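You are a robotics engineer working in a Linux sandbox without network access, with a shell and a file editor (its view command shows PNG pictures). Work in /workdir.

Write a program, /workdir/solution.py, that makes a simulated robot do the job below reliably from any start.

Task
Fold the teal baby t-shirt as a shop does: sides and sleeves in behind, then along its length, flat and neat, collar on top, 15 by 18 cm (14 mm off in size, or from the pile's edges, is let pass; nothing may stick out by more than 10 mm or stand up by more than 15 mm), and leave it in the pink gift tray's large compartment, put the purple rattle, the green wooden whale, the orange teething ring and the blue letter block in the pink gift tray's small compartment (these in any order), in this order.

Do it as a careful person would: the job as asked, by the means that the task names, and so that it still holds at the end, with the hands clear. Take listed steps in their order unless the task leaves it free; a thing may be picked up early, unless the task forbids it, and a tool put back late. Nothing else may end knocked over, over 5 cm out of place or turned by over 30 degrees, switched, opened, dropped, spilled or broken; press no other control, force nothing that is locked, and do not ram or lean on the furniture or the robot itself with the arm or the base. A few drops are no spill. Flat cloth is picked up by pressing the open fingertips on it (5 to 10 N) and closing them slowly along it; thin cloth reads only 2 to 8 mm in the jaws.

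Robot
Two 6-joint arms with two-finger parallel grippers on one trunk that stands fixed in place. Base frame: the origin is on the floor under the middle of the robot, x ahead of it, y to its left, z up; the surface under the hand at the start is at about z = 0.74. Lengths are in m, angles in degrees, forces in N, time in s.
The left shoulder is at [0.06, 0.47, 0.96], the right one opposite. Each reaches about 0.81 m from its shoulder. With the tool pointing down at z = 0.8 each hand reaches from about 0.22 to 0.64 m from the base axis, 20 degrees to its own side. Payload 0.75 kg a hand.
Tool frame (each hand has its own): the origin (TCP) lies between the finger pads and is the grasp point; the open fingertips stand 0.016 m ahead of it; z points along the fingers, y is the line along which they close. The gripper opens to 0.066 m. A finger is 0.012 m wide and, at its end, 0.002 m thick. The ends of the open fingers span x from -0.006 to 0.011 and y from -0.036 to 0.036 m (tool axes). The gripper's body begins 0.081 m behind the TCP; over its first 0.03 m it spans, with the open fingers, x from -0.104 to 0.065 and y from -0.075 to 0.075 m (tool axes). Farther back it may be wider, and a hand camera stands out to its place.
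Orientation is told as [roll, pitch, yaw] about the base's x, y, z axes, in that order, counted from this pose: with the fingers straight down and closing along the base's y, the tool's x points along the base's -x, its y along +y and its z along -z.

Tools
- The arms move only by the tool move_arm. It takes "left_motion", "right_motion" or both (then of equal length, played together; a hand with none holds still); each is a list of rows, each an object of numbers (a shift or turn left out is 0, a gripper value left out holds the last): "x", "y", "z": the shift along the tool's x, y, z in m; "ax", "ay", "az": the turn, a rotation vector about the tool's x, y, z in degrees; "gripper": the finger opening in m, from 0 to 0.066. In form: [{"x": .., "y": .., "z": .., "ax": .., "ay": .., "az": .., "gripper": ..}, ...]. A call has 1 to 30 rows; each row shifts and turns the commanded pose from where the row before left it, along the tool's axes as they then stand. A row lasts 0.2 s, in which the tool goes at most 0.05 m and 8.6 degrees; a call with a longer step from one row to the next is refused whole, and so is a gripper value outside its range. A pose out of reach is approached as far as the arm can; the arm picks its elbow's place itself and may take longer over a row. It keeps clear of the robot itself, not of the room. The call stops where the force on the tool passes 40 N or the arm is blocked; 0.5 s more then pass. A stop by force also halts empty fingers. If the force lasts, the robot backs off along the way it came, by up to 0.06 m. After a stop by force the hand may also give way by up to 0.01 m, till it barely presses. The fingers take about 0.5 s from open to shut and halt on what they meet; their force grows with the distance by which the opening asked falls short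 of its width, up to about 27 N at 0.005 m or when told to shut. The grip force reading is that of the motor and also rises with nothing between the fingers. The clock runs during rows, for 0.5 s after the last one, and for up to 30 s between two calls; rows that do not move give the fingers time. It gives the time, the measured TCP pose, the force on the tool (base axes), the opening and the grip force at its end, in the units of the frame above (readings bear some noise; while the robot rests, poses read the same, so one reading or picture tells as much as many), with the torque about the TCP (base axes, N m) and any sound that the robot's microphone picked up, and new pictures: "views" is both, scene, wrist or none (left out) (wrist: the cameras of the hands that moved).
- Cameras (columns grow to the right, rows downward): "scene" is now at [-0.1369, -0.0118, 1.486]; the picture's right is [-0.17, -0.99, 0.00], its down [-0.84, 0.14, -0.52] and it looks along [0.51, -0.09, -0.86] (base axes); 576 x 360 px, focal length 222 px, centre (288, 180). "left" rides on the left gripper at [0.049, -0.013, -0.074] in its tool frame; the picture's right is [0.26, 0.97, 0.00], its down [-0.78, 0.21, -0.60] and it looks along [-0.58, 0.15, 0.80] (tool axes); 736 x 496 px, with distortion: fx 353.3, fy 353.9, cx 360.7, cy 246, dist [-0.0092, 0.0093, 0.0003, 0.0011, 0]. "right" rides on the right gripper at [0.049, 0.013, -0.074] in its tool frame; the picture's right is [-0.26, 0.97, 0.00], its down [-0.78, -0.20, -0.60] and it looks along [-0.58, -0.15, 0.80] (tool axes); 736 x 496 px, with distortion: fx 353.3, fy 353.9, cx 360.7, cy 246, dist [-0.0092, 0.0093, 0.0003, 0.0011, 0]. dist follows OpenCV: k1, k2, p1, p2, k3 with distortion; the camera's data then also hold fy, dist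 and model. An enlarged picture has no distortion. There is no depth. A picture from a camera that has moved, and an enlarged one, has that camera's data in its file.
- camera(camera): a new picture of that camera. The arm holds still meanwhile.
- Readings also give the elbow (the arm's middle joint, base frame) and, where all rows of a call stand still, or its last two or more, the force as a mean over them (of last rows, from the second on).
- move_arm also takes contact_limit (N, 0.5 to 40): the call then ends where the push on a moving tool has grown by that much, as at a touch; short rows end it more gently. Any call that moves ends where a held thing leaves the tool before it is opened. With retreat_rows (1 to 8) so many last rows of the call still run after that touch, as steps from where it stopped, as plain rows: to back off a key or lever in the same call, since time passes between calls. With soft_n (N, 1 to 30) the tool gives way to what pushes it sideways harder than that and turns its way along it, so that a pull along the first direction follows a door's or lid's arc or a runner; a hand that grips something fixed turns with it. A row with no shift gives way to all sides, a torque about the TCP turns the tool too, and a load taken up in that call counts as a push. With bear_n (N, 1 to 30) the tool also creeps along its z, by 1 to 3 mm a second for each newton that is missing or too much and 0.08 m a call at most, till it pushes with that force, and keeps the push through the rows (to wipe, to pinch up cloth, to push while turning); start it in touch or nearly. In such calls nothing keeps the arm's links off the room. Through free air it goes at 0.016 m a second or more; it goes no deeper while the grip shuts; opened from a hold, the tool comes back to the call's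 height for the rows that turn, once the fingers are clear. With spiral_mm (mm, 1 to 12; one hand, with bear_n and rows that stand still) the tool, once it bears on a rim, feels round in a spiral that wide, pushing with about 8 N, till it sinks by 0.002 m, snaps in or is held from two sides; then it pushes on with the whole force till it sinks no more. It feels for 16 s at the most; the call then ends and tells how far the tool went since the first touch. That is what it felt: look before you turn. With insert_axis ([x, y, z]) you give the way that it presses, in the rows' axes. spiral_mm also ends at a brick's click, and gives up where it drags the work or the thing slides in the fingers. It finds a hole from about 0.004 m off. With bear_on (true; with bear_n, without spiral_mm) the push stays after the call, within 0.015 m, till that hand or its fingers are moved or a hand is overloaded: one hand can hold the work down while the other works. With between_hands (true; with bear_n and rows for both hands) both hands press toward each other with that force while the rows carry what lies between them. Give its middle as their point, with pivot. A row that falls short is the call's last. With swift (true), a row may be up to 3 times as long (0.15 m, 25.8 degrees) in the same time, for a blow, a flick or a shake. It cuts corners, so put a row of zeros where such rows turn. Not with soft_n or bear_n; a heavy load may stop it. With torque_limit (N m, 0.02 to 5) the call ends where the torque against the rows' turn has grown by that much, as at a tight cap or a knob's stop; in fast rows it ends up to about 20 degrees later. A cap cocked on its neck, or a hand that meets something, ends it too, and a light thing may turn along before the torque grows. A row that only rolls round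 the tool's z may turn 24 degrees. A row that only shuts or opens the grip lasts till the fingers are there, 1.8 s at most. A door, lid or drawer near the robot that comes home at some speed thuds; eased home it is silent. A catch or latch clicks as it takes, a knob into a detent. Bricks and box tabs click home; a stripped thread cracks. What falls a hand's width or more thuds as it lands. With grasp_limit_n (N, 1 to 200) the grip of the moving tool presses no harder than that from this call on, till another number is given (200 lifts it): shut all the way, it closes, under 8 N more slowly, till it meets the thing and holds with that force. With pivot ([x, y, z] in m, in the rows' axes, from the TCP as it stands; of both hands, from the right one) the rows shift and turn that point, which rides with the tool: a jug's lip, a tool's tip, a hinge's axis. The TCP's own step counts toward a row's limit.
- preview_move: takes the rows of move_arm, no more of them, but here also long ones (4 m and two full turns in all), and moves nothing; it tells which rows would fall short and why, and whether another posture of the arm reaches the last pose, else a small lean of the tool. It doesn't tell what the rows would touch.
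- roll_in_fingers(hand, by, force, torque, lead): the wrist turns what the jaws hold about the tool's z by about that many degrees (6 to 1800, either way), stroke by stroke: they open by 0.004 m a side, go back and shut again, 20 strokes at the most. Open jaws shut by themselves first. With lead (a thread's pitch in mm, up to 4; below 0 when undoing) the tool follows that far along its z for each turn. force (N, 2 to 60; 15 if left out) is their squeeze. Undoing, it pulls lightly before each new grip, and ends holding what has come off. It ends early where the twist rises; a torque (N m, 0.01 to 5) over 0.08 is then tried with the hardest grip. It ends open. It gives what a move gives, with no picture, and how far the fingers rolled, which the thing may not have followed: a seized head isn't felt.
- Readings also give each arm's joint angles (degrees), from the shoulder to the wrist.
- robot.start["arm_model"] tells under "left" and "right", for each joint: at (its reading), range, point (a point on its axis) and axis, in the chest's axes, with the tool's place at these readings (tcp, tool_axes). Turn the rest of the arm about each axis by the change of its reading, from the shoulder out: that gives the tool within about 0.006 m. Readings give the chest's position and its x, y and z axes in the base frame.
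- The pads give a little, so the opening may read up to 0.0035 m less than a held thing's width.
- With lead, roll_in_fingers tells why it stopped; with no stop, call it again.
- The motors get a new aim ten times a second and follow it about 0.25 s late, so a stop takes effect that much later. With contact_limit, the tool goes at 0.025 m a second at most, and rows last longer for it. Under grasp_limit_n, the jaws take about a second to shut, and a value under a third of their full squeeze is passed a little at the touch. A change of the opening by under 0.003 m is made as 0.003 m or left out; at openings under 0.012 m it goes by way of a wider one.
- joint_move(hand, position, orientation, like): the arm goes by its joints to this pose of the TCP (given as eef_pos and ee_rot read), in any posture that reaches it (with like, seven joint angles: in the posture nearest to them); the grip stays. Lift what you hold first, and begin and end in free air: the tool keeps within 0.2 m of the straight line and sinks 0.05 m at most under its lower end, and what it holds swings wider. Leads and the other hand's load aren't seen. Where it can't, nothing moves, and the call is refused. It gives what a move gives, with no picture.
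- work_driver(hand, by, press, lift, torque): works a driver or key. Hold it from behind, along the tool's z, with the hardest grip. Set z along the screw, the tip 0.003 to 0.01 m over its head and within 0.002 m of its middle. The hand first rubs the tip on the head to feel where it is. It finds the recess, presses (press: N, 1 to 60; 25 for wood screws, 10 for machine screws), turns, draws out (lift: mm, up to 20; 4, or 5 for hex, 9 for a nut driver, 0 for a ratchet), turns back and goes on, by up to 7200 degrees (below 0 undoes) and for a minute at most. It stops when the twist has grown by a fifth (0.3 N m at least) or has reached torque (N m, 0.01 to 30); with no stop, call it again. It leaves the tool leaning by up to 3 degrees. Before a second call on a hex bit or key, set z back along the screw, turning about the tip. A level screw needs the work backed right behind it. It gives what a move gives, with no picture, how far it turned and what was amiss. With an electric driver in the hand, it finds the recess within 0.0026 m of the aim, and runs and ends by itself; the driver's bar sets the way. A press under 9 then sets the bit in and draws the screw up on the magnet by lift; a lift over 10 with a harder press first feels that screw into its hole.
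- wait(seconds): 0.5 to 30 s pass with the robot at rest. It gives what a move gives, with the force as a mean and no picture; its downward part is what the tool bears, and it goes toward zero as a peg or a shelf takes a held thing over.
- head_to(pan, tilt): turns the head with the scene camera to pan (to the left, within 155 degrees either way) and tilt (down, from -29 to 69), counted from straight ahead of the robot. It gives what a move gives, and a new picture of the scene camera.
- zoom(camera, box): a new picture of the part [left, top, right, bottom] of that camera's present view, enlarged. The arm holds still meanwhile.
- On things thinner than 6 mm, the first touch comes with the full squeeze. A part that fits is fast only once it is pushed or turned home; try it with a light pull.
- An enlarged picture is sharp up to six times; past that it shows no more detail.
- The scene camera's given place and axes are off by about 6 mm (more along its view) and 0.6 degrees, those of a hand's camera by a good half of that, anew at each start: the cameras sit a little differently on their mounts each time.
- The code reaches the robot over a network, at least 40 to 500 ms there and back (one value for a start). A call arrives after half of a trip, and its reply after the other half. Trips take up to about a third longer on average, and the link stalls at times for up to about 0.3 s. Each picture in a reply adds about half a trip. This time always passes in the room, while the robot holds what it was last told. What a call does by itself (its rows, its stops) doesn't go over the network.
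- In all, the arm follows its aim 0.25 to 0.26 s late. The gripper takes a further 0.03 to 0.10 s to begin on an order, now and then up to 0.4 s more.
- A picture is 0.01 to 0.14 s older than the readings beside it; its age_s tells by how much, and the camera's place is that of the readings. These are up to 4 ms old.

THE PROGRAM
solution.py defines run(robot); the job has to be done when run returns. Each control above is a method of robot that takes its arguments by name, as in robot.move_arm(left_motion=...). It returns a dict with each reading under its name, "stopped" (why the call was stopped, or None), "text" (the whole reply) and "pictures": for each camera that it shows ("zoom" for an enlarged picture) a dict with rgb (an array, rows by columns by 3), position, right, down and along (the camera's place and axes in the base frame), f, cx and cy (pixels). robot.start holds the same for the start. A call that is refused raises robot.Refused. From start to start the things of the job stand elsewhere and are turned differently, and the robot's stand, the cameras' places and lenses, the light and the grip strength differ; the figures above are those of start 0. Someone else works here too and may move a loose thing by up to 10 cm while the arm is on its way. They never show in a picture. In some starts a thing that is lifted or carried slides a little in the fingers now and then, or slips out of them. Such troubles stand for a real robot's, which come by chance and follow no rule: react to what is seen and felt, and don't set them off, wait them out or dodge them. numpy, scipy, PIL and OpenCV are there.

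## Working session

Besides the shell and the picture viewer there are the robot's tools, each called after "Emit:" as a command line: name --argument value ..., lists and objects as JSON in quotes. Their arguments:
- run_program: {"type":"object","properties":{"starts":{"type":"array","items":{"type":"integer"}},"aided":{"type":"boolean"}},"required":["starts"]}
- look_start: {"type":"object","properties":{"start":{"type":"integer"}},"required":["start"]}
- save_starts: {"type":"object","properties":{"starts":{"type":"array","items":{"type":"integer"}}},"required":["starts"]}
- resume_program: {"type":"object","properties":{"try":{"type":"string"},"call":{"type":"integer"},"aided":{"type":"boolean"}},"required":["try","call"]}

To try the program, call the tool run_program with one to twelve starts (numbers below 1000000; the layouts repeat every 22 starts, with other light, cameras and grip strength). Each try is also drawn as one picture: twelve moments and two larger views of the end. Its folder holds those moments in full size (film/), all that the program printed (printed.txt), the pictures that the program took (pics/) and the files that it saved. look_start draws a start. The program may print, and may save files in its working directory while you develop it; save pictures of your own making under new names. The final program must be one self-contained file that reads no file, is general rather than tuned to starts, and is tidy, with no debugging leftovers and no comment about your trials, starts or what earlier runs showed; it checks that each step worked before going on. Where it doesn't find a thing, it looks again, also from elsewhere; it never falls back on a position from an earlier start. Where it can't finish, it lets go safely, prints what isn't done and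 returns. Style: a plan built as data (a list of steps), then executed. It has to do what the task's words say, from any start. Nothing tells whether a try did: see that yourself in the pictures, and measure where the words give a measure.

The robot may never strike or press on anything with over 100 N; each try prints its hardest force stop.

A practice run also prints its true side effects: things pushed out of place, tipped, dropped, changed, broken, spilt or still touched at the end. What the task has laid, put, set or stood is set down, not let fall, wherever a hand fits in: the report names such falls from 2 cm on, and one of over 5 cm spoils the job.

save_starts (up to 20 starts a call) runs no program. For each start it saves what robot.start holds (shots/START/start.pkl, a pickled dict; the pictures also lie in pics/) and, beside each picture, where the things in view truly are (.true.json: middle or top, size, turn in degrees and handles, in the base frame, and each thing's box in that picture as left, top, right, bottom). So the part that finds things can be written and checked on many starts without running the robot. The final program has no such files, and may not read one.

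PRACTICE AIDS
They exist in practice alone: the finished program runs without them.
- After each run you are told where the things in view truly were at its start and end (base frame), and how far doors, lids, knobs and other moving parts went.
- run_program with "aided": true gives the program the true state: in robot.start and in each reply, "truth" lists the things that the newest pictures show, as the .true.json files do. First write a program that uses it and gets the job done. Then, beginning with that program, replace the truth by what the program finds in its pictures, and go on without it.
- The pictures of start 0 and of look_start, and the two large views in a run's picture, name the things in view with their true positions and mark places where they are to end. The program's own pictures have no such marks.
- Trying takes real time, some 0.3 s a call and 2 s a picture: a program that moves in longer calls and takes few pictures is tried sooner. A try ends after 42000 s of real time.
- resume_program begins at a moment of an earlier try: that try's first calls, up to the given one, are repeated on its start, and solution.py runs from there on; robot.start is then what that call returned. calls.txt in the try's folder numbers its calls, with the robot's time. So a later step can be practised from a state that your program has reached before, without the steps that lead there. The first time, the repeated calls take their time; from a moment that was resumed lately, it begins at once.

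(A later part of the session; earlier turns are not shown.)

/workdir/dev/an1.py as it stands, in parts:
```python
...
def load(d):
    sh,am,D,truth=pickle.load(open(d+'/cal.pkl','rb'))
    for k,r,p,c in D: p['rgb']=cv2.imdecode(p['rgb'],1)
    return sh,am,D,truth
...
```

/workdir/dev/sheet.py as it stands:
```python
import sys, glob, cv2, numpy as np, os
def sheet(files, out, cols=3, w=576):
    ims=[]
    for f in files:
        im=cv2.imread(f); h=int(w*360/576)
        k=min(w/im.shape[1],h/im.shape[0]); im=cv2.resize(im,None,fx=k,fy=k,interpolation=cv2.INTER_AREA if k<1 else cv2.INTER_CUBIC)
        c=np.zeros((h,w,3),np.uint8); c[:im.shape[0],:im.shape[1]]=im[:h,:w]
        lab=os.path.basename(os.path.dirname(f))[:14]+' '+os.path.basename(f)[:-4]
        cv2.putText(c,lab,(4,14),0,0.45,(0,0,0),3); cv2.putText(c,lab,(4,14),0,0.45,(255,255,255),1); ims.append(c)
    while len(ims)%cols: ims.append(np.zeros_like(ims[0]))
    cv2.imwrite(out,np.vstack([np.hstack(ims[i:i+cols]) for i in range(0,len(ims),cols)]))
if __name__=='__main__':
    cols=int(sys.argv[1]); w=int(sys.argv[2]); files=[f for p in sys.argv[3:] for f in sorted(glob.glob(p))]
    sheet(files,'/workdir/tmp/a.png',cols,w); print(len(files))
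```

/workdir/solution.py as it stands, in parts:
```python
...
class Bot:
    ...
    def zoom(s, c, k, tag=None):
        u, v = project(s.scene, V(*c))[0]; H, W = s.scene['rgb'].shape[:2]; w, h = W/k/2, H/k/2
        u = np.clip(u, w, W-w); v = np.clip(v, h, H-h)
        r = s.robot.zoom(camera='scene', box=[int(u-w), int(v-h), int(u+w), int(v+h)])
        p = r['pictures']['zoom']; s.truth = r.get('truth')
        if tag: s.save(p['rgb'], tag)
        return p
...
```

View /workdir/tmp/a.png

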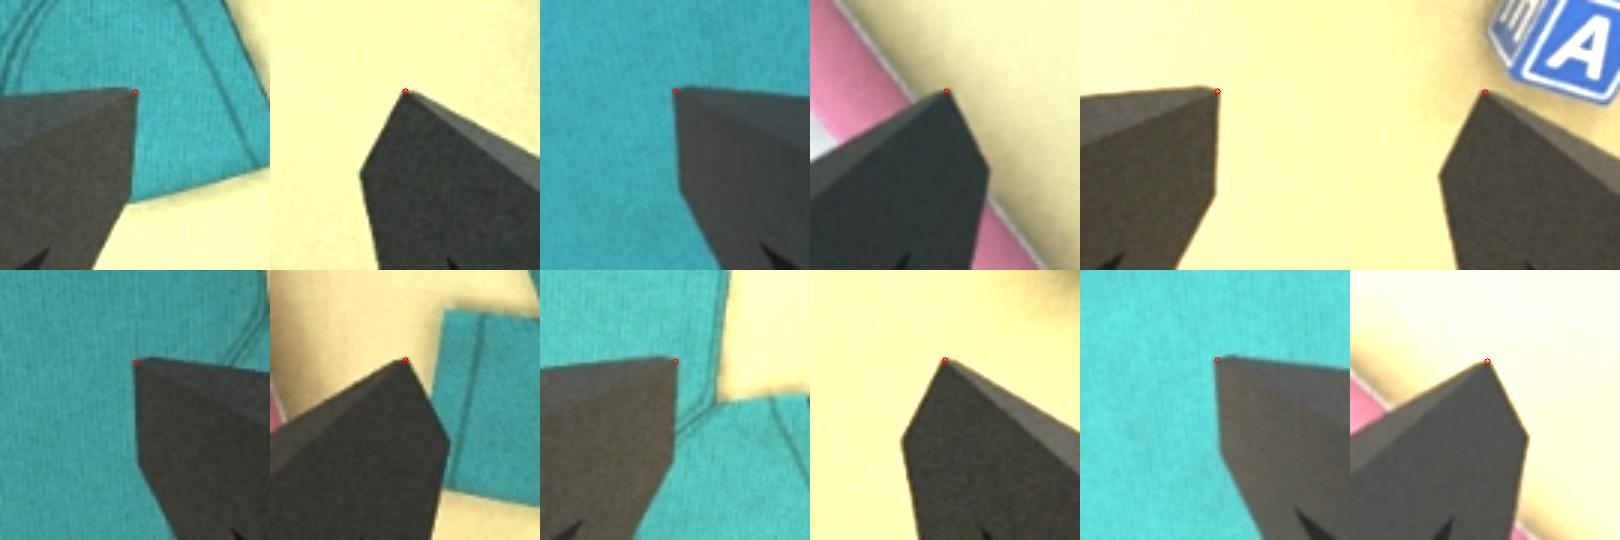

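```bash
cd /workdir; cat > dev/core.py <<'E'
import cv2
import numpy as np
from scipy.optimize import least_squares
from scipy.spatial.transform import Rotation
import time, os, pickle  #dbg

# ---------------------------------------------------------------- geometry

TABLE = 0.74                    # height of the table top
CLOTH = TABLE + 0.004           # height of the flat shirt's edge
UP = np.array([0.0, 0.0, 1.0])
DOWN = np.diag([-1.0, 1.0, -1.0])   # tool axes with the fingers straight down
HANDS = ("left", "right")
SIDE = {"left": 1, "right": -1}
OTHER = {"left": "right", "right": "left"}


class Failure(Exception):
    """A step could not be done."""


def vec(*values):
    return np.array(values, float)


def turn(rotvec):
    return Rotation.from_rotvec(rotvec).as_matrix()


def rotvec(matrix):
    return Rotation.from_matrix(matrix).as_rotvec()


def orient(heading, tilt=0.0, roll=0.0):
    """Tool axes: fingers down, leaning by tilt toward heading, closing across it."""
    return Rotation.from_euler("ZYX", [heading, -tilt, roll], degrees=True).as_matrix() @ DOWN


def unit(degrees):
    return vec(np.cos(np.radians(degrees)), np.sin(np.radians(degrees)), 0.0)


def bearing(direction):
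    return np.degrees(np.arctan2(direction[1], direction[0]))


def wrap(angle, period=360.0):
    return (angle + period / 2) % period - period / 2


class Frame:
    """A place on the table: u runs along the angle, v to its left."""

    def __init__(self, x, y, angle):
        self.origin, self.angle = vec(x, y, TABLE), angle
        self.u, self.v = unit(angle), unit(angle + 90)

    def at(self, u, v, height=0.0):
        return self.origin + u * self.u + v * self.v + height * UP

    def local(self, points):
        offset = np.asarray(points)[..., :2] - self.origin[:2]
        return np.stack([offset @ self.u[:2], offset @ self.v[:2]], -1)
    def __repr__(self): return 'Frame(%.4f, %.4f, %.1f)' % (*self.origin[:2], self.angle)  #dbg


def outline_distance(points, polygon):
    """Signed distance of 2D points from a closed polygon."""
    edge = np.roll(polygon, -1, 0) - polygon
    offset = points[:, None] - polygon
    share = np.clip((offset * edge).sum(-1) / (edge * edge).sum(-1), 0, 1)
    offset = offset - share[..., None] * edge
    distance = np.hypot(offset[..., 0], offset[..., 1])
    rows, nearest = np.arange(len(points)), distance.argmin(1)
    edge, offset = edge[nearest], offset[rows, nearest]
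    return distance[rows, nearest] * np.sign(edge[:, 0] * offset[:, 1] - edge[:, 1] * offset[:, 0])


# -------------------------------------------------------------- kinematics

UPPER_ARM, FOREARM, HAND = 0.3059, 0.3, 0.216   # HAND: wrist to fingertips
TIP = 0.016                                     # fingertips ahead of the TCP
TOOL_IN_WRIST = np.array([[0.0, 0, 1], [0, 1, 0], [-1, 0, 0]])


class Arm:
    """One arm. A pose is (middle of the fingertips, tool axes)."""

    def __init__(self, name, reply):
        self.name = name
        self.shoulder = vec(*reply["chest position"]) + vec(*reply["arm_model"][name]["point"][1])
        self.errors = np.zeros(12)          # joint zeros, camera shift, camera turn
        self.command = self.reading(reply)  # as the motors count it
        self.trim = np.zeros(3)             # added to every aim, against friction and sag
        self.aim = self.command

    def reading(self, reply):
        axes = Rotation.from_euler("xyz", reply[self.name + "_ee_rot"], degrees=True).as_matrix() @ DOWN
        return vec(*reply[self.name + "_eef_pos"]) + TIP * axes[:, 2], axes

    def joints(self, pose):
        wrist = pose[0] - HAND * pose[1][:, 2] - self.shoulder
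        out, span = np.hypot(wrist[0], wrist[1]), np.linalg.norm(wrist)
        azimuth = np.arctan2(wrist[1], wrist[0])
        cosine = (UPPER_ARM ** 2 + span ** 2 - FOREARM ** 2) / (2 * UPPER_ARM * span)
        upper = np.arctan2(wrist[2], out) + np.arccos(np.clip(cosine, -1, 1))
        fore = np.arctan2(wrist[2] - UPPER_ARM * np.sin(upper), out - UPPER_ARM * np.cos(upper))
        base = Rotation.from_euler("ZY", [azimuth, -fore]).as_matrix()
        hand = Rotation.from_matrix(base.T @ pose[1] @ TOOL_IN_WRIST.T).as_euler("XYX")
        return vec(azimuth, upper, fore - upper, *hand)

    def pose(self, joints):
        azimuth, upper, fore = joints[0], joints[1], joints[1] + joints[2]
        axes = (Rotation.from_euler("ZY", [azimuth, -fore]) * Rotation.from_euler("XYX", joints[3:])).as_matrix()
        axes = axes @ TOOL_IN_WRIST
        out = UPPER_ARM * np.cos(upper) + FOREARM * np.cos(fore)
        height = UPPER_ARM * np.sin(upper) + FOREARM * np.sin(fore)
        return self.shoulder + vec(out * np.cos(azimuth), out * np.sin(azimuth), height) + HAND * axes[:, 2], axes

    def true(self, read):
        return self.pose(self.joints(read) + self.errors[:6])

    def as_read(self, true):
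        return self.pose(self.joints(true) - self.errors[:6])

    def reaches(self, pose):
        span = np.linalg.norm(pose[0] - HAND * pose[1][:, 2] - self.shoulder)
        return span < 0.594 and self.joints(pose)[1] > np.radians(11.5)

    def leaned(self, tip, axes, toward=None, most=48):
        """The pose with the least further lean (outward, or toward a heading) that is in reach."""
        toward = bearing(tip - self.shoulder) if toward is None else toward
        for lean in np.arange(0, most + 0.1, 1.0):
            pose = tip, turn(np.radians(lean) * unit(toward - 90)) @ axes
            if self.reaches(pose):
                break
        return pose

    def level(self, tip, heading, most=48):
        """A pose in reach whose fingers close along the table, across the heading."""
        outward = abs(wrap(bearing(tip - self.shoulder) - heading)) < 90
        return self.leaned(tip, orient(heading), heading if outward else heading + 180, most)


# ----------------------------------------------------------------- cameras

class View:
    """A picture with its camera's corrected place and axes."""

    def __init__(self, picture, arm=None, reply=None):
        self.rgb, self.arm = picture["rgb"], arm
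        self.focal = vec(picture["f"], picture.get("fy", picture["f"]))
        self.centre = vec(picture["cx"], picture["cy"])
        self.dist = np.array(picture.get("dist", np.zeros(5)), float)
        left, _, right = np.linalg.svd(np.stack([picture["right"], picture["down"], picture["along"]], 1))
        self.given = vec(*picture["position"]), left @ right
        if arm:
            read = arm.reading(reply)
            self.joints = arm.joints(read)
            self.given = read[1].T @ (self.given[0] - read[0]), read[1].T @ self.given[1]
        self.place, self.axes = self.given

    def correct(self, errors):
        """Apply a mount's shift and turn, preceded for a hand camera by the joint zeros."""
        self.place, self.axes = self.given[0] + errors[-6:-3], turn(errors[-3:]) @ self.given[1]
        if self.arm:
            self.tool = self.arm.pose(self.joints + errors[:6])
            self.place, self.axes = self.tool[0] + self.tool[1] @ self.place, self.tool[1] @ self.axes
        return self

    def rays(self, pixels):
        flat = (np.atleast_2d(pixels) + 0.5 - self.centre) / self.focal
        if self.dist.any():
            flat = cv2.undistortPoints(flat[:, None], np.eye(3), self.dist)[:, 0]
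        return np.column_stack([flat, np.ones(len(flat))])

    def meet(self, rays, height):
        rays = rays @ self.axes.T
        return self.place + rays * ((height - self.place[2]) / np.minimum(rays[:, 2], -1e-3))[:, None]

    def points(self, pixels, height):
        return self.meet(self.rays(pixels), height)

    def pixels(self, points):
        local = (np.atleast_2d(points) - self.place) @ self.axes
        flat = local[:, :2] / np.maximum(local[:, 2:], 1e-3)
        radius2 = (flat ** 2).sum(1, keepdims=True)
        return flat * (1 + self.dist[0] * radius2 + self.dist[1] * radius2 ** 2) * self.focal + self.centre - 0.5

    def shares(self):
        """Red, green and blue shares of each pixel, and its brightness."""
        rgb = cv2.GaussianBlur(self.rgb, (0, 0), 0.8).astype(np.float32)
        total = rgb.sum(-1) + 1
        return rgb[..., 0] / total, rgb[..., 1] / total, rgb[..., 2] / total, total


def box(size):
    return np.ones((size, size), np.uint8)


def cloth_mask(view):
    red, green, blue, total = view.shares()
    mask = (green - red > 0.09) & (blue - red > 0.07) & (abs(green - blue) < 0.085) & (total > 80)
    return cv2.morphologyEx(mask.astype(np.uint8), cv2.MORPH_OPEN, box(3))


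def table_mask(view):
    red, green, blue, total = view.shares()
    mask = (red - blue > 0.05) & (green - blue > 0.05) & (abs(red - green) < 0.06) & (total > 170)
    return mask.astype(np.uint8)


def cloth_edge(view, ground=None, count=150):
    """Pixels (to a fraction) where the shirt borders on the ground, by default the table."""
    cloth = cloth_mask(view)
    ground = table_mask(view) if ground is None else ground
    outlines = [c[:, 0] for c in cv2.findContours(cloth, cv2.RETR_EXTERNAL, cv2.CHAIN_APPROX_NONE)[0]
                if cv2.contourArea(c) > 300]
    if not outlines:
        return np.zeros((0, 2))
    col, row = np.concatenate(outlines).T
    beside = cv2.dilate(cv2.erode(ground, box(3)), box(11))
    foreign = cv2.dilate(cv2.erode(1 - (cloth | ground), box(5)), box(13))
    keep = (beside[row, col] > 0) & (foreign[row, col] == 0)
    keep &= (col > 4) & (row > 4) & (col < cloth.shape[1] - 5) & (row < cloth.shape[0] - 5)
    stride = max(1, keep.sum() // count)
    col, row = col[keep][::stride], row[keep][::stride]
    if not len(col):
        return np.zeros((0, 2))
    soft = cv2.GaussianBlur(cloth.astype(np.float32), (0, 0), 2)
    normal = -np.stack([cv2.Sobel(soft, -1, 1, 0)[row, col], cv2.Sobel(soft, -1, 0, 1)[row, col]], -1)
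    normal /= np.linalg.norm(normal, axis=1, keepdims=True) + 1e-9
    pixels, steps = np.column_stack([col, row]), np.arange(-3, 4.01, 0.25)
    across = (pixels[:, None] + steps[:, None] * normal[:, None]).astype(np.float32)
    red = cv2.GaussianBlur(view.rgb[..., 0].astype(np.float32), (0, 0), 0.8)
    rise = np.maximum(np.diff(cv2.remap(red, across[..., 0], across[..., 1], cv2.INTER_LINEAR), axis=1), 0) ** 2
    return pixels + normal * (rise @ (steps[1:] - 0.125) / (rise.sum(1) + 1e-9))[:, None]


# The flat shirt's outline: u from the hem to the collar, v to the side.
HALF_SHIRT = np.array([(0.0, 0.1356), (0.2055, 0.1358), (0.1911, 0.1729), (0.2666, 0.2208), (0.2955, 0.1717),
                       (0.3151, 0.1331), (0.3475, 0.0593), (0.3585, 0.0462), (0.3474, 0.0243)])
SHIRT = np.concatenate([HALF_SHIRT, [(0.3442, 0.0)], HALF_SHIRT[::-1] * [1, -1]])
SHIRT_MIDDLE = 0.183


def fit_outline(points, polygon, guess, scales=(0.01, 0.001)):
    """The frame in which the polygon fits the points, and the share of points that lie on it."""
    state = vec(*guess.origin[:2], guess.angle)
    for scale in scales:
        fit = least_squares(lambda s: outline_distance(Frame(*s).local(points), polygon) / scale, state,
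                            x_scale=[0.01, 0.01, 3], loss="cauchy", max_nfev=30)
        state = fit.x
    return Frame(*state), np.mean(abs(fit.fun) * scale < 0.004)


def fingertip_corners(views):
    """The outer corner of each open fingertip: (point in tool axes, pixel) pairs."""
    brightest = np.max([cv2.GaussianBlur(view.rgb, (0, 0), 0.7).max(-1) for view in views], 0).astype(np.float32)
    view, found = views[0], []
    for side in (1, -1):
        corner = vec(0.008, 0.033 * side, 0)
        col, row = np.round(view.pixels(view.tool[0] + view.tool[1] @ corner)[0]).astype(int)
        patch = cv2.resize(brightest[row - 40:row + 40, col - 40:col + 40], None, fx=4, fy=4)
        dark = patch < (np.percentile(patch, 4) + np.percentile(patch, 50)) / 2
        count, labels, stats, _ = cv2.connectedComponentsWithStats(dark.astype(np.uint8))
        if count > 1:
            rows, cols = np.nonzero(labels == 1 + stats[1:, 4].argmax())
            score = -rows - cols * side * (0.15 if side == SIDE[view.arm.name] else 1.0)
            best = score > score.max() - 2
            found.append((corner, (vec(cols[best].mean(), rows[best].mean()) + 0.5) / 4 - 40.5 + (col, row)))
    return found


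# ------------------------------------------------------------------- robot

OPEN = 0.066


class Rig:
    """The robot, moved and read in true base coordinates."""

    def __init__(self, robot):
        self.robot, self.reply = robot, robot.start
        self.arms = {hand: Arm(hand, robot.start) for hand in HANDS}
        self.scene_errors = np.zeros(6)
        self.scene = View(robot.start["pictures"]["scene"])
        self.t0 = time.time(); self.count = 0; self.trace = []; self.truth = robot.start.get('truth')  #dbg

    def where(self, hand):
        return self.arms[hand].true(self.arms[hand].reading(self.reply))

    def force(self, hand):
        return vec(*self.reply.get(hand + "_mean force", self.reply[hand + "_contact_force"]))

    def opening(self, hand):
        return self.reply[hand + "_opening"]

    def play(self, paths, **options):
        """Run {hand: [(tip, axes, opening or None), ...]}, a row each. Returns why it stopped, or None."""
        length = max(map(len, paths.values()))
        for first in range(0, length, 30):
            motions, commands = {}, {}
            for hand, path in paths.items():
                arm, rows = self.arms[hand], []
                commands[hand] = [arm.command]
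                for tip, axes, opening in (path + path[-1:] * length)[first:min(first + 30, length)]:
                    before, after = commands[hand][-1], arm.as_read((tip + arm.trim, axes))
                    shift = before[1].T @ (after[0] - TIP * after[1][:, 2] - before[0] + TIP * before[1][:, 2])
                    spin = np.degrees(rotvec(before[1].T @ after[1]))
                    row = {key: round(float(value), 6)
                           for key, value in zip(("x", "y", "z", "ax", "ay", "az"), (*shift, *spin))}
                    rows.append(row if opening is None else {**row, "gripper": float(opening)})
                    commands[hand].append(after)
                motions[hand + "_motion"] = rows
            self.reply = self.robot.move_arm(**motions, **options)
            for hand, poses in commands.items():
                arm = self.arms[hand]
                arm.command = poses[-1]
                if self.reply["stopped"]:
                    arm.command, arm.trim = arm.reading(self.reply), np.zeros(3)
                tip, axes = arm.true(arm.command)
                arm.aim = tip - arm.trim, axes
            self.log_move(paths)  #dbg
            if self.reply["stopped"]:
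                return self.reply["stopped"]
        return None

    def line(self, starts, goals, step=0.035, spin=7.5, opening=None):
        """Straight paths of equal length from starts to goals."""
        spins = {hand: rotvec(starts[hand][1].T @ goals[hand][1]) for hand in goals}
        rows = int(np.ceil(max(max(np.linalg.norm(goals[hand][0] - starts[hand][0]) / step,
                                   np.degrees(np.linalg.norm(spins[hand])) / spin, 1) for hand in goals)))
        return {hand: [(starts[hand][0] + (goals[hand][0] - starts[hand][0]) * k / rows,
                        starts[hand][1] @ turn(spins[hand] * k / rows), opening) for k in range(1, rows + 1)]
                for hand in goals}

    def go(self, *stages, step=0.035, spin=7.5, opening=None, rest=0, **options):
        """Move through the stages, each {hand: pose}, in straight lines."""
        at = {hand: self.arms[hand].aim for stage in stages for hand in stage}
        paths = {hand: [] for hand in at}
        for stage in stages:
            for hand, path in self.line(at, {**at, **stage}, step, spin, opening).items():
                paths[hand] += path
            at.update(stage)
        return self.play({hand: path + path[-1:] * rest for hand, path in paths.items()}, **options)

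    def shifted(self, hands, shift):
        return {hand: (self.arms[hand].aim[0] + shift, self.arms[hand].aim[1]) for hand in hands}

    def jaws(self, hands, openings, **options):
        return self.play({hand: [(*self.arms[hand].aim, opening) for opening in openings] for hand in hands},
                         **options)

    def settle(self, hands, within=0.0015, weights=(1, 1, 1), tries=3):
        """Trim the commands until the fingertips stand at their aims."""
        for _ in range(tries):
            misses = {hand: (self.arms[hand].aim[0] - self.where(hand)[0]) * weights for hand in hands}
            misses = {hand: miss for hand, miss in misses.items() if np.linalg.norm(miss) > within}
            if not misses:
                return
            for hand, miss in misses.items():
                self.arms[hand].trim = np.clip(self.arms[hand].trim + miss, -0.015, 0.015)
            self.jaws(misses, [None])

    def turn_head(self, pan, tilt):
        self.reply = self.robot.head_to(pan=pan, tilt=tilt)
        self.scene = View(self.reply["pictures"]["scene"]).correct(self.scene_errors)

    def look(self, point, width):
        """An enlarged scene picture that spans about this width at the point."""
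        rows, cols = self.scene.rgb.shape[:2]
        half = width / 2 * self.scene.focal[0] / ((point - self.scene.place) @ self.scene.axes[:, 2])
        half = np.clip(half, cols / 12, cols / 2) * vec(1, rows / cols)
        middle = np.clip(self.scene.pixels(point)[0], half, vec(cols, rows) - half)
        reply = self.robot.zoom(camera="scene", box=[int(round(v)) for v in (*(middle - half), *(middle + half))])
        self.truth = reply.get('truth')  #dbg
        return View(reply["pictures"]["zoom"]).correct(self.scene_errors)

    def look_with(self, hand):
        picture = self.robot.camera(camera=hand)["pictures"][hand]
        return View(picture, self.arms[hand], self.reply).correct(self.arms[hand].errors)

    def calibrate(self, scene_views, hand_views, shirt):
        """Find the arms' and cameras' errors that make all views agree on the flat shirt."""
        views = scene_views + hand_views["left"] + hand_views["right"]
        rays = [view.rays(pixels) if len(pixels) else np.zeros((0, 3))
                for view in views for pixels in [cloth_edge(view, count=70)]]
        corners = {hand: fingertip_corners(hand_views[hand]) for hand in HANDS}
        arm_spread = vec(0.012, 0.006, 0.008, 0.04, 0.025, 0.04, *[0.002] * 3, *[0.005] * 3)
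        spread = np.concatenate([[0.004] * 3, [0.007] * 3, arm_spread, arm_spread])
        parts = {None: slice(3, 9), self.arms["left"]: slice(9, 21), self.arms["right"]: slice(21, 33)}

        def misfit(state, scale):
            frame, terms = Frame(*state[:3]), [state[3:] / spread]
            for view, ray in zip(views, rays):
                view.correct(state[parts[view.arm]])
                error = outline_distance(frame.local(view.meet(ray, CLOTH)), SHIRT) / scale
                terms.append(0.4 * np.sign(error) * np.sqrt(np.log1p(error ** 2)))
            for hand in HANDS:
                view = hand_views[hand][0]
                for corner, pixel in corners[hand]:
                    error = (view.pixels(view.tool[0] + view.tool[1] @ corner)[0] - pixel) / 8000 / scale
                    terms.append(3 * np.arctan(error / 3))
            return np.concatenate(terms)

        state = np.concatenate([shirt.origin[:2], [shirt.angle], np.zeros(30)])
        for scale in (0.015, 0.004, 0.0012):
            state = least_squares(misfit, state, args=(scale,), x_scale=[0.01, 0.01, 1, *spread], max_nfev=8).x
        misfit(state, scale)
        shirt = Frame(*state[:3])
        agreement = [np.mean(abs(outline_distance(shirt.local(view.meet(ray, CLOTH)), SHIRT)) < 0.004)
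                     for view, ray in zip(views, rays) if len(ray)]
        self.scene_errors = state[parts[None]]
        self.scene.correct(self.scene_errors)
        for arm in self.arms.values():
            arm.errors, arm.trim = state[parts[arm]], np.zeros(3)
            arm.aim = arm.true(arm.command)
        self.note('calib', shirt, np.round(agreement, 2), [len(r) for r in rays], '\n ', np.round(state[3:9] * ([1000] * 3 + [57.3] * 3), 1), *[np.round(a.errors * ([57.3] * 6 + [1000] * 3 + [57.3] * 3), 1) for a in self.arms.values()])  #dbg
        return shirt, agreement
#dbg{
    def note(self, *a):
        with open('log.txt', 'a') as f: print('#', *a, file=f)
    def log_move(self, hs):
        import inspect
        names = [f.function for f in inspect.stack(0)[2:6] if f.function not in ('play', 'go', 'jaws', '<lambda>')]
        o = '%-9s w%.0f t%.1f' % (names[0][:9], time.time()-self.t0, self.reply['time'])
        for h in hs:
            a = self.arms[h]; p, R = self.where(h)
            o += ' | %s %s e%s r%s F%s o%.1f g%.0f' % (h[0], np.round(p*1000).astype(int), np.round((p-a.aim[0])*1000).astype(int), np.round(np.degrees(rotvec(R@a.aim[1].T))).astype(int), np.round(self.force(h)).astype(int), self.opening(h)*1000, self.reply[h+'_grasp_force'])
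        extra = [l for l in self.reply['text'].split('\n') if not l.startswith(('left_', 'right_', 'time', 'chest', 'head', 'left joints', 'right joints'))]
        with open('log.txt', 'a') as f: print(o, self.reply['stopped'] or '', *[e[:200] for e in extra if not self.reply['stopped']], file=f)
        with open('trace.pkl', 'ab') as f: pickle.dump((names[0], {k: v for k, v in self.reply.items() if k not in ('pictures', 'truth')}, {h: (a.command, a.aim, a.trim, a.errors) for h, a in self.arms.items()}, self.scene_errors), f)
    def keep(self, view, tag):
        self.count += 1; cv2.imwrite('d%03d_%s.jpg' % (self.count, tag), view.rgb[..., ::-1], [cv2.IMWRITE_JPEG_QUALITY, 95])
        with open('views.pkl', 'ab') as f: pickle.dump((self.count, tag, {k: (v.name if k == 'arm' and v else v) for k, v in view.__dict__.items() if k != 'rgb'}), f)
        return view
    def snap(self, tag, point, width=0.55): return self.keep(self.look(point, width), tag)
    def snap_hand(self, tag, hand): return self.keep(self.look_with(hand), tag + '_' + hand[0])
    def thing(self, name):
        for t in self.truth or []:
            if t['name'].endswith(name): return t
#dbg}


def park_pose(hand):
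    return vec(0.3, 0.46 * SIDE[hand], 0.97), orient(0)


def find_shirt(rig):
    """The flat shirt's frame, with its origin in the middle of the hem."""
    for point, width in ((vec(0.45, 0.03, TABLE), 0.85), (vec(0.45, 0.03, TABLE), 1.4)):
        view = rig.look(point, width)
        count, labels, stats, _ = cv2.connectedComponentsWithStats(cloth_mask(view))
        edge = cloth_edge(view)
        if count < 2 or len(edge) < 40:
            continue
        rows, cols = np.nonzero(labels == 1 + stats[1:, 4].argmax())
        middle = view.points(vec(cols.mean(), rows.mean()), CLOTH)[0]
        fits = [fit_outline(view.points(edge, CLOTH), SHIRT, Frame(*(middle - SHIRT_MIDDLE * unit(a))[:2], a))
                for a in (0, -30, 30)]
        shirt, share = max(fits, key=lambda fit: fit[1])
        if share > 0.6:
            return shirt
    raise Failure("the flat shirt is not to be seen")


# Places over the shirt from which the left hand's camera sees its outline: u, v, height, heading, tilt.
SURVEY = [(0.03, 0.19, 0.19, -40, 0), (0.03, 0.0, 0.13, 5, 0), (0.15, 0.09, 0.09, -30, 0),
          (0.21, 0.19, 0.11, -95, 0), (0.17, 0.0, 0.11, -50, 22)]


def survey(rig):
    rig.turn_head(0, 52)
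    rig.go({hand: park_pose(hand) for hand in HANDS}, opening=OPEN, step=0.04)
    shirt = find_shirt(rig)
    scene_views = [rig.look(shirt.at(0.17, 0), 0.65)]
    hand_views = {hand: [] for hand in HANDS}
    for hand in HANDS:
        for u, v, height, heading, tilt in SURVEY:
            tip = shirt.at(u, v * SIDE[hand], height)
            tip[0] = max(tip[0], 0.28)
            rig.go({hand: rig.arms[hand].leaned(tip, orient(heading * SIDE[hand], tilt))}, step=0.04, rest=1)
            hand_views[hand].append(rig.look_with(hand))
        rig.go({hand: park_pose(hand)}, step=0.04)
    scene_views.append(rig.look(shirt.at(0.17, 0), 0.65))
    shirt, agreement = rig.calibrate(scene_views, hand_views, shirt)
    return shirt
E
cat > dev/e3.py <<'E'

def start_no(): return int(os.getcwd().split('start')[-1])

def pinch(rig, grasps, depth, gap, press=0.015):
    """grasps: hand -> (edge point, outward bearing, heading)"""
    hands = list(grasps); width = depth + gap
    pose = {}
    for h, (edge, out, heading) in grasps.items():
        pose[h] = rig.arms[h].level(edge + unit(out) * (gap - depth) / 2, heading)
    lift = lambda z: {h: (p + z * UP, R) for h, (p, R) in pose.items()}
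    rig.go({h: rig.arms[h].leaned(p + 0.07 * UP, R) for h, (p, R) in pose.items()}, lift(0.03), opening=width)
    rig.go(lift(0.012), step=0.008)
    rig.settle(hands, weights=(1, 1, 0))
    for h in hands: rig.snap_hand('hover', h)
    rig.go(lift(-press), step=0.007, rest=2)
    for h in hands: rig.snap_hand('press', h)
    n = 6; paths = {}
    for h, (edge, out, heading) in grasps.items():
        p, R = rig.arms[h].aim
        paths[h] = [(p - unit(out) * width / 2 * k / n, R, width * (1 - k / n)) for k in range(1, n + 1)]
    rig.play(paths)
    for h in hands: rig.snap_hand('shut', h)

def fold_side(rig, shirt, hand, depth, gap, press):
    s = SIDE[hand]; other = OTHER[hand]; a = shirt.angle; C = shirt.at(0.17, 0)
    cuff = (0.229, 0.197); hem = (0.003, 0.1326)
    pinch(rig, {hand: (shirt.at(cuff[0], s * cuff[1]), a + s * 122, a + s * 32),
                other: (shirt.at(hem[0], s * hem[1]), a + s * 135, a + s * 45)}, depth, gap, press)
    rig.snap('pinched', C)
    g = {hand: (cuff[0] + 0.003, cuff[1] - 0.005, 32, -32), other: (hem[0] + 0.005, hem[1] - 0.005, 45, 100)}
    paths = {h: [] for h in g}
    for k in np.linspace(0, 1, 21)[1:]:
        for h, (u, v, h0, h1) in g.items():
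            r = v - 0.075; th = np.pi * k
            tip = shirt.at(u, s * (0.075 + r * np.cos(th)), 0.8 * r * np.sin(th) + 0.012)
            head = a + s * (h0 + (h1 - h0) * k)
            paths[h].append((*(rig.arms[h].level(tip, head) if h == other else rig.arms[h].leaned(tip, orient(head))), None))
    for h in g: rig.arms[h].trim[:] = 0
    # smooth the lean of the sleeve hand
    R0, R1 = rig.arms[hand].aim[1], paths[hand][-1][1]
    paths[hand] = [(*rig.arms[hand].leaned(p, R0 @ turn(rotvec(R0.T @ R1) * (i + 1) / 20)), None) for i, (p, R, _) in enumerate(paths[hand])]
    rig.go({h: p[0][:2] for h, p in paths.items()}, step=0.015)
    rig.play({h: p[1:10] for h, p in paths.items()})
    rig.snap('mid', C)
    for h in g: rig.snap_hand('mid', h)
    rig.play({h: p[10:] for h, p in paths.items()})
    rig.snap('end', C)
    for h in g: rig.snap_hand('end', h)
    rig.jaws(g, [0.012, 0.024, 0.024])
    for h in g: rig.snap_hand('open', h)
    rig.go({h: rig.arms[h].leaned(rig.arms[h].aim[0] + 0.06 * UP, rig.arms[h].aim[1]) for h in g}, step=0.02)
    rig.go({h: park_pose(h) for h in HANDS}, step=0.04)
    rig.snap('done', C); rig.note(rig.thing('shirt'))

def run(robot):
    rig = Rig(robot); k = start_no() // 22
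    shirt = survey(rig)
    depth, gap, press = {1: (0.012, 0.006, 0.012), 2: (0.018, 0.006, 0.012), 3: (0.026, 0.005, 0.012), 4: (0.022, -0.004, 0.012), 5: (0.016, 0.008, 0.006), 6: (0.016, 0.008, 0.018)}[k]
    if k >= 5:
        d = vec(-0.0, 0.04, 0) if k == 5 else vec(0.04, -0.03, 0)
        pose = {h: rig.arms[h].level(shirt.at(0.17, 0.09 * SIDE[h]), -45 * SIDE[h]) for h in HANDS}
        rig.go({h: (p + 0.03 * UP, R) for h, (p, R) in pose.items()})
        rig.go({h: (p - 0.007 * UP, R) for h, (p, R) in pose.items()}, step=0.008, rest=2)
        rig.go(rig.shifted(HANDS, d), step=0.008, rest=2); rig.snap('slid', shirt.at(0.17, 0))
        rig.go(rig.shifted(HANDS, 0.06 * UP), {h: park_pose(h) for h in HANDS})
        rig.snap('slid', shirt.at(0.17, 0)); shirt = find_shirt(rig); rig.note(shirt, rig.thing('shirt'))
    fold_side(rig, shirt, 'left', depth, gap, press)
E
cat dev/core.py dev/e3.py > solution.py; python3 - <<'E'
import sys,pickle; sys.path.insert(0,'/workdir')
from solution import *
d=pickle.load(open('/workdir/shots/0/start.pkl','rb'))
a=Arm('left',d); print(a.shoulder, np.degrees(a.joints(a.command)), a.true(a.command)[0]-a.command[0], d['left_joint angles'])
E
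```

```text
[0.0599 0.47   0.96  ] [-2.92612307e+01  7.58151731e+01 -7.40191457e+01 -3.89784685e-02
  9.26896003e+01 -2.90599636e+01] [-5.55111512e-17  0.00000000e+00  0.00000000e+00] [29.2, 2.9, 0.0, 85.3, 0.1, 92.7, 29.1]
```

Emit:
run_program --starts '[22,44,66,88,110,132]' --aided true

```text
start 22: the program ran to its end; ended at 67 s after 55 calls; force stops 0; side effects: none; picture: runs/007_start22/film.png
truly, at the start (base frame, m): pink gift tray's large compartment top [0.474, -0.369, 0.744], turned -80.0 degrees; teal baby t-shirt middle [0.445, 0.018, 0.742], its own corners (two of the hem, then the upper outer ends) [[0.269, -0.125, 0.742], [0.256, 0.143, 0.745], [0.522, 0.231, 0.743], [0.542, -0.187, 0.743]], the middle of its top edge [0.605, 0.026, 0.742], 100% lying open; purple rattle middle [0.339, 0.403, 0.756], turned 14.0 degrees; pink gift tray's small compartment top [0.639, -0.341, 0.744], turned -80.0 degrees; green wooden whale middle [0.646, 0.297, 0.75], turned -63.0 degrees; orange teething ring middle [0.414, 0.233, 0.748], turned 60.0 degrees; blue letter block middle [0.432, 0.336, 0.758], turned -48.0 degrees; pink gift tray middle [0.532, -0.36, 0.765], turned -80.0 degrees
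truly, at the end (base frame, m): pink gift tray's large compartment top [0.474, -0.369, 0.744], turned -80.0 degrees; teal baby t-shirt middle [0.443, -0.007, 0.745], its own corners (two of the hem, then the upper outer ends) [[0.269, -0.122, 0.742], [0.306, 0.124, 0.746], [0.512, -0.049, 0.761], [0.544, -0.179, 0.743]], the middle of its top edge [0.6, 0.035, 0.742], 78% lying open; purple rattle middle [0.339, 0.403, 0.756], turned 14.0 degrees; pink gift tray's small compartment top [0.639, -0.341, 0.744], turned -80.0 degrees; green wooden whale middle [0.646, 0.297, 0.75], turned -63.0 degrees; orange teething ring middle [0.414, 0.233, 0.748], turned 60.0 degrees; blue letter block middle [0.432, 0.336, 0.758], turned -48.0 degrees; pink gift tray middle [0.532, -0.36, 0.765], turned -80.0 degrees; blue marble box middle [0.34, -0.755, 0.758], turned -85.0 degrees; green puzzle box middle [0.44, -0.755, 0.758], turned -93.0 degrees

start 44: the program ran to its end; ended at 65 s after 55 calls; force stops 0; side effects: none; picture: runs/007_start44/film.png
truly, at the start (base frame, m): pink gift tray's large compartment top [0.475, -0.369, 0.744], turned -80.0 degrees; teal baby t-shirt middle [0.445, 0.018, 0.742], its own corners (two of the hem, then the upper outer ends) [[0.269, -0.125, 0.742], [0.256, 0.144, 0.745], [0.522, 0.231, 0.743], [0.542, -0.186, 0.743]], the middle of its top edge [0.605, 0.026, 0.742], 100% lying open; purple rattle middle [0.339, 0.403, 0.756], turned 14.0 degrees; pink gift tray's small compartment top [0.639, -0.341, 0.744], turned -80.0 degrees; green wooden whale middle [0.646, 0.297, 0.75], turned -63.0 degrees; orange teething ring middle [0.413, 0.234, 0.748], turned 60.0 degrees; blue letter block middle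 [0.432, 0.336, 0.758], turned -48.0 degrees; pink gift tray middle [0.532, -0.359, 0.765], turned -80.0 degrees
truly, at the end (base frame, m): pink gift tray's large compartment top [0.475, -0.369, 0.744], turned -80.0 degrees; teal baby t-shirt middle [0.441, -0.004, 0.746], its own corners (two of the hem, then the upper outer ends) [[0.271, -0.117, 0.742], [0.268, 0.029, 0.76], [0.515, 0.0, 0.772], [0.546, -0.17, 0.743]], the middle of its top edge [0.599, 0.045, 0.742], 71% lying open; purple rattle middle [0.339, 0.403, 0.756], turned 14.0 degrees; pink gift tray's small compartment top [0.639, -0.341, 0.744], turned -80.0 degrees; green wooden whale middle [0.646, 0.297, 0.75], turned -63.0 degrees; orange teething ring middle [0.413, 0.234, 0.748], turned 60.0 degrees; blue letter block middle [0.432, 0.336, 0.758], turned -48.0 degrees; pink gift tray middle [0.532, -0.359, 0.765], turned -80.0 degrees; blue marble box middle [0.34, -0.755, 0.758], turned -85.0 degrees; green puzzle box middle [0.44, -0.755, 0.758], turned -93.0 degrees

start 66: the program ran to its end; ended at 62 s after 56 calls; force stops 0; side effects: none; picture: runs/007_start66/film.png
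truly, at the start (base frame, m): pink gift tray's large compartment top [0.475, -0.369, 0.744], turned -80.0 degrees; teal baby t-shirt middle [0.445, 0.018, 0.742], its own corners (two of the hem, then the upper outer ends) [[0.269, -0.125, 0.742], [0.256, 0.144, 0.745], [0.522, 0.231, 0.743], [0.542, -0.186, 0.743]], the middle of its top edge [0.605, 0.026, 0.742], 100% lying open; purple rattle middle [0.339, 0.403, 0.756], turned 14.0 degrees; pink gift tray's small compartment top [0.639, -0.341, 0.744], turned -80.0 degrees; green wooden whale middle [0.646, 0.297, 0.75], turned -63.0 degrees; orange teething ring middle [0.413, 0.234, 0.748], turned 60.0 degrees; blue letter block middle [0.432, 0.336, 0.758], turned -48.0 degrees; pink gift tray middle [0.532, -0.359, 0.765], turned -80.0 degrees
truly, at the end (base frame, m): pink gift tray's large compartment top [0.475, -0.369, 0.744], turned -80.0 degrees; teal baby t-shirt middle [0.433, -0.008, 0.745], its own corners (two of the hem, then the upper outer ends) [[0.261, -0.119, 0.742], [0.262, 0.033, 0.758], [0.509, -0.054, 0.758], [0.533, -0.173, 0.742]], the middle of its top edge [0.589, 0.042, 0.742], 72% lying open; purple rattle middle [0.339, 0.403, 0.756], turned 14.0 degrees; pink gift tray's small compartment top [0.639, -0.341, 0.744], turned -80.0 degrees; green wooden whale middle [0.646, 0.297, 0.75], turned -63.0 degrees; orange teething ring middle [0.413, 0.234, 0.748], turned 60.0 degrees; blue letter block middle [0.432, 0.336, 0.758], turned -48.0 degrees; pink gift tray middle [0.532, -0.359, 0.765], turned -80.0 degrees; blue marble box middle [0.34, -0.755, 0.758], turned -85.0 degrees; green puzzle box middle [0.44, -0.755, 0.758], turned -93.0 degrees

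start 88: the program ran to its end; ended at 83 s after 55 calls; force stops 0; side effects: none; picture: runs/007_start88/film.png
truly, at the start (base frame, m): pink gift tray's large compartment top [0.474, -0.369, 0.744], turned -80.0 degrees; teal baby t-shirt middle [0.445, 0.018, 0.742], its own corners (two of the hem, then the upper outer ends) [[0.269, -0.125, 0.742], [0.256, 0.143, 0.745], [0.522, 0.231, 0.743], [0.542, -0.187, 0.743]], the middle of its top edge [0.605, 0.026, 0.742], 100% lying open; purple rattle middle [0.339, 0.403, 0.756], turned 14.0 degrees; pink gift tray's small compartment top [0.639, -0.341, 0.744], turned -80.0 degrees; green wooden whale middle [0.646, 0.297, 0.75], turned -63.0 degrees; orange teething ring middle [0.414, 0.233, 0.748], turned 60.0 degrees; blue letter block middle [0.432, 0.336, 0.758], turned -48.0 degrees
truly, at the end (base frame, m): pink gift tray's large compartment top [0.474, -0.369, 0.744], turned -80.0 degrees; teal baby t-shirt middle [0.437, -0.003, 0.745], its own corners (two of the hem, then the upper outer ends) [[0.268, -0.116, 0.742], [0.262, 0.032, 0.758], [0.512, -0.051, 0.757], [0.537, -0.165, 0.742]], the middle of its top edge [0.592, 0.047, 0.742], 71% lying open; purple rattle middle [0.339, 0.403, 0.756], turned 14.0 degrees; pink gift tray's small compartment top [0.639, -0.341, 0.744], turned -80.0 degrees; green wooden whale middle [0.646, 0.297, 0.75], turned -63.0 degrees; orange teething ring middle [0.414, 0.233, 0.748], turned 60.0 degrees; blue letter block middle [0.432, 0.336, 0.758], turned -48.0 degrees; pink gift tray middle [0.532, -0.36, 0.765], turned -80.0 degrees; blue marble box middle [0.34, -0.755, 0.758], turned -85.0 degrees; green puzzle box middle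 [0.44, -0.755, 0.758], turned -93.0 degrees; orange jacks box middle [0.54, -0.765, 0.755], turned -83.0 degrees

start 110: the program ran to its end; ended at 92 s after 63 calls; force stops 0; side effects: none; picture: runs/007_start110/film.png
truly, at the start (base frame, m): pink gift tray's large compartment top [0.475, -0.369, 0.744], turned -80.0 degrees; teal baby t-shirt middle [0.445, 0.018, 0.742], its own corners (two of the hem, then the upper outer ends) [[0.269, -0.125, 0.742], [0.256, 0.144, 0.745], [0.522, 0.231, 0.743], [0.542, -0.186, 0.743]], the middle of its top edge [0.605, 0.026, 0.742], 100% lying open; purple rattle middle [0.339, 0.403, 0.756], turned 14.0 degrees; pink gift tray's small compartment top [0.639, -0.341, 0.744], turned -80.0 degrees; green wooden whale middle [0.646, 0.297, 0.75], turned -63.0 degrees; orange teething ring middle [0.413, 0.234, 0.748], turned 60.0 degrees; blue letter block middle [0.432, 0.336, 0.758], turned -48.0 degrees; pink gift tray middle [0.532, -0.359, 0.765], turned -80.0 degrees
truly, at the end (base frame, m): pink gift tray's large compartment top [0.475, -0.369, 0.744], turned -80.0 degrees; teal baby t-shirt middle [0.441, 0.029, 0.746], its own corners (two of the hem, then the upper outer ends) [[0.271, -0.091, 0.742], [0.255, 0.103, 0.746], [0.5, 0.033, 0.773], [0.546, -0.145, 0.742]], the middle of its top edge [0.599, 0.07, 0.742], 76% lying open; purple rattle middle [0.339, 0.403, 0.756], turned 14.0 degrees; pink gift tray's small compartment top [0.639, -0.341, 0.744], turned -80.0 degrees; green wooden whale middle [0.646, 0.297, 0.75], turned -63.0 degrees; orange teething ring middle [0.413, 0.234, 0.748], turned 60.0 degrees; blue letter block middle [0.432, 0.336, 0.758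], turned -48.0 degrees; pink gift tray middle [0.532, -0.359, 0.765], turned -80.0 degrees; blue marble box middle [0.34, -0.755, 0.758], turned -85.0 degrees; green puzzle box middle [0.44, -0.755, 0.758], turned -93.0 degrees

start 132: the program crashed; ended at 4 s after 4 calls; force stops 0; side effects: none; picture: runs/007_start132/film.png
truly, at the start (base frame, m): pink gift tray's large compartment top [0.474, -0.369, 0.744], turned -80.0 degrees; teal baby t-shirt middle [0.445, 0.018, 0.742], its own corners (two of the hem, then the upper outer ends) [[0.269, -0.125, 0.742], [0.256, 0.143, 0.745], [0.522, 0.231, 0.743], [0.542, -0.187, 0.743]], the middle of its top edge [0.605, 0.026, 0.742], 100% lying open; purple rattle middle [0.339, 0.403, 0.756], turned 14.0 degrees; pink gift tray's small compartment top [0.639, -0.341, 0.744], turned -80.0 degrees; green wooden whale middle [0.646, 0.297, 0.75], turned -63.0 degrees; orange teething ring middle [0.414, 0.233, 0.748], turned 60.0 degrees; blue letter block middle [0.432, 0.336, 0.758], turned -48.0 degrees; pink gift tray middle [0.532, -0.36, 0.765], turned -80.0 degrees
truly, at the end (base frame, m): pink gift tray's large compartment top [0.474, -0.369, 0.744], turned -80.0 degrees; teal baby t-shirt middle [0.445, 0.018, 0.742], its own corners (two of the hem, then the upper outer ends) [[0.269, -0.125, 0.742], [0.256, 0.143, 0.745], [0.522, 0.231, 0.743], [0.542, -0.187, 0.743]], the middle of its top edge [0.605, 0.026, 0.742], 100% lying open; purple rattle middle [0.339, 0.403, 0.756], turned 14.0 degrees; pink gift tray's small compartment top [0.639, -0.341, 0.744], turned -80.0 degrees; green wooden whale middle [0.646, 0.297, 0.75], turned -63.0 degrees; orange teething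 ring middle [0.414, 0.233, 0.748], turned 60.0 degrees; blue letter block middle [0.432, 0.336, 0.758], turned -48.0 degrees; pink gift tray middle [0.532, -0.36, 0.765], turned -80.0 degrees; blue marble box middle [0.34, -0.755, 0.758], turned -85.0 degrees; green puzzle box middle [0.44, -0.755, 0.758], turned -93.0 degrees
Traceback (most recent call last):
  File "solution.py", line 545, in run
    shirt = survey(rig)
  File "solution.py", line 476, in survey
    shirt = find_shirt(rig)
  File "solution.py", line 465, in find_shirt
    raise Failure("the flat shirt is not to be seen")
<run_path>.Failure: the flat shirt is not to be seen
```

```bash
cd /workdir; grep -A1 calib runs/007_start{22,44,88}/log.txt -h; sed -n '/calib/,$p' runs/007_start66/log.txt | cut -c1-210; python3 dev/sheet.py 3 600 'runs/007_start*/d*_done.jpg' 'runs/007_start110/d002*' runs/007_start132/pics/00*_zoom.png
```

```text
# calib Frame(0.2629, 0.0081, 2.0) [1.   1.   1.   1.   1.   0.94 1.   1.   1.   0.96 0.95 1.  ] [73, 73, 76, 75, 78, 72, 76, 77, 72, 72, 74, 71] 
  [-4.4 -2.7  5.8 -0.2 -0.3 -0.3] [ 0.2  0.1  0.4 -2.  -0.8 -1.1 -1.1 -1.9 -0.8  0.3 -0.   0. ] [-0.8  0.1  0.1  0.6  1.8  2.9 -1.6 -1.2  1.9 -0.   0.   0.1]
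--
# calib Frame(0.2639, 0.0081, 2.1) [1.   1.   1.   1.   0.92 0.94 0.99 1.   1.   1.   0.94 1.  ] [74, 73, 76, 73, 74, 71, 73, 75, 71, 78, 72, 75] 
  [-5.7 -4.5  3.8 -0.6  0.3 -0.5] [ 0.2  0.1  0.7 -2.  -0.5 -1.5  6.5  0.7 -6.5  0.  -0.2 -0.1] [-0.8  0.2  0.2  0.6  1.9  2.3  4.4  3.2 -0.9 -0.2  0.3 -0. ]
--
# calib Frame(0.2632, 0.0070, 2.1) [1.   1.   1.   1.   1.   0.94 1.   1.   1.   0.99 0.95 1.  ] [74, 74, 77, 73, 72, 72, 74, 71, 75, 76, 75, 73] 
  [ 1.   2.7  0.8  0.5  0.1 -0.2] [ 0.2  0.1  0.6 -2.  -0.7 -1.2  6.9  1.9 -4.7  0.  -0.1 -0.1] [-0.9  0.1  0.1  0.5  1.9  2.8 -1.7 -3.2  1.7  0.1  0.1  0.1]
# calib Frame(0.2634, 0.0078, 2.3) [1.   1.   1.   1.   0.99 0.96 1.   1.   1.   1.   0.95 1.  ] [74, 74, 71, 75, 75, 71, 74, 76, 72, 72, 76, 74] 
  [-2.2  4.2  1.9  0.6 -0.2 -0.1] [ 0.3  0.   0.3 -2.1 -1.  -1.3 -4.   2.1  3.4  0.   0.1 -0. ] [-0.7  0.1  0.2  0.6  2.   2.3 -1.   1.1  1.8 -0.4  0.5  0. ]
pinch     w33 t40.2 | l [489 205 771] e[-1 -1  1] r[0 0 0] F[-7  5  3] o30.9 g0 | r [268 134 772] e[-1  1  2] r[0 0 0] F[ -4 -14   2] o30.9 g0 
pinch     w34 t41.4 | l [491 204 756] e[ 1 -2  4] r[0 0 0] F[-2  1  3] o30.9 g0 | r [270 137 758] e[1 4 6] r[ 1 -1  0] F[0 2 3] o30.9 g0 
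settle    w37 t42.1 | l [491 204 755] e[ 1 -1  3] r[0 0 0] F[ 2 -1  2] o30.9 g0 | r [267 128 744] e[-1 -5 -8] r[-1  0  0] F[ 4 19 -1] o30.9 g0 
settle    w46 t43.2 | l [489 206 753] e[-1  1  1] r[0 0 0] F[ 4 -4  0] o30.9 g0 | r [270 135 755] e[2 2 3] r[ 0 -1  0] F[ -5 -16   2] o30.9 g0 
settle    w49 t44.0 | r [269 131 746] e[ 0 -3 -6] r[-1  0  0] F[ 4 12 -3] o30.9 g0 
pinch     w69 t46.0 | l [494 203 743] e[ 4 -2 15] r[-1 -1  0] F[-4  3 16] o30.6 g0 | r [272 139 744] e[ 3  5 16] r[ 1 -1  0] F[-3 -9 12] o31.2 g0 
pinch     w90 t47.9 | l [504 193 743] e[ 5  1 15] r[-1 -1  0] F[-9  7 16] o5.4 g5 | r [277 135 744] e[-3 12 16] r[ 2 -1  1] F[ 4 15 10] o3.3 g7 
fold_side w104 t49.5 | l [486 205 757] e[-2 -2 -9] r[0 1 0] F[10 -8 -5] o4.5 g3 | r [270 135 760] e[4 0 2] r[0 0 0] F[ -5 -16   2] o3.3 g7 
fold_side w129 t51.9 | l [490  93 846] e[-2  1  0] r[0 0 0] F[-10   8  -1] o4.2 g3 | r [270  80 778] e[  2  -3 -16] r[-1  0  0] F[ 2  4 -4] o3.3 g6 
fold_side w165 t54.8 | l [500 -24 755] e[3 1 3] r[0 0 1] F[ 5 -5  1] o3.0 g25 | r [271  29 747] e[ 1 -1 -5] r[-1  0 -1] F[ 0  3 -1] o3.3 g7 
fold_side w187 t56.7 | l [498 -24 753] e[1 1 1] r[0 0 0] F[-8  9  2] o24.0 g0 | r [271  29 747] e[ 0 -2 -5] r[-1  0  0] F[ 1  3 -1] o24.0 g0 
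fold_side w200 t58.3 | l [496 -21 794] e[ -1   4 -18] r[1 1 0] F[ 6 -6 -4] o24.0 g0 | r [270  25 796] e[  0  -5 -16] r[-1  0  0] F[ 0  2 -5] o24.0 g0 
fold_side w203 t61.8 | l [301 460 970] e[1 0 0] r[-1  0  0] F[ 6 -1  1] o24.0 g0 | r [ 297 -461  964] e[-3 -1 -6] r[1 1 0] F[ 2  0 -4] o24.0 g0 
# {'name': 'teal baby t-shirt', 'centre': [0.433, -0.008, 0.745], 'corners': [[0.261, -0.119, 0.742], [0.533, -0.173, 0.742], [0.598, 0.088, 0.746], [0.249, 0.062, 0.748]], 'top_z': 0.768, 'own_corners': [[0.26
8
```

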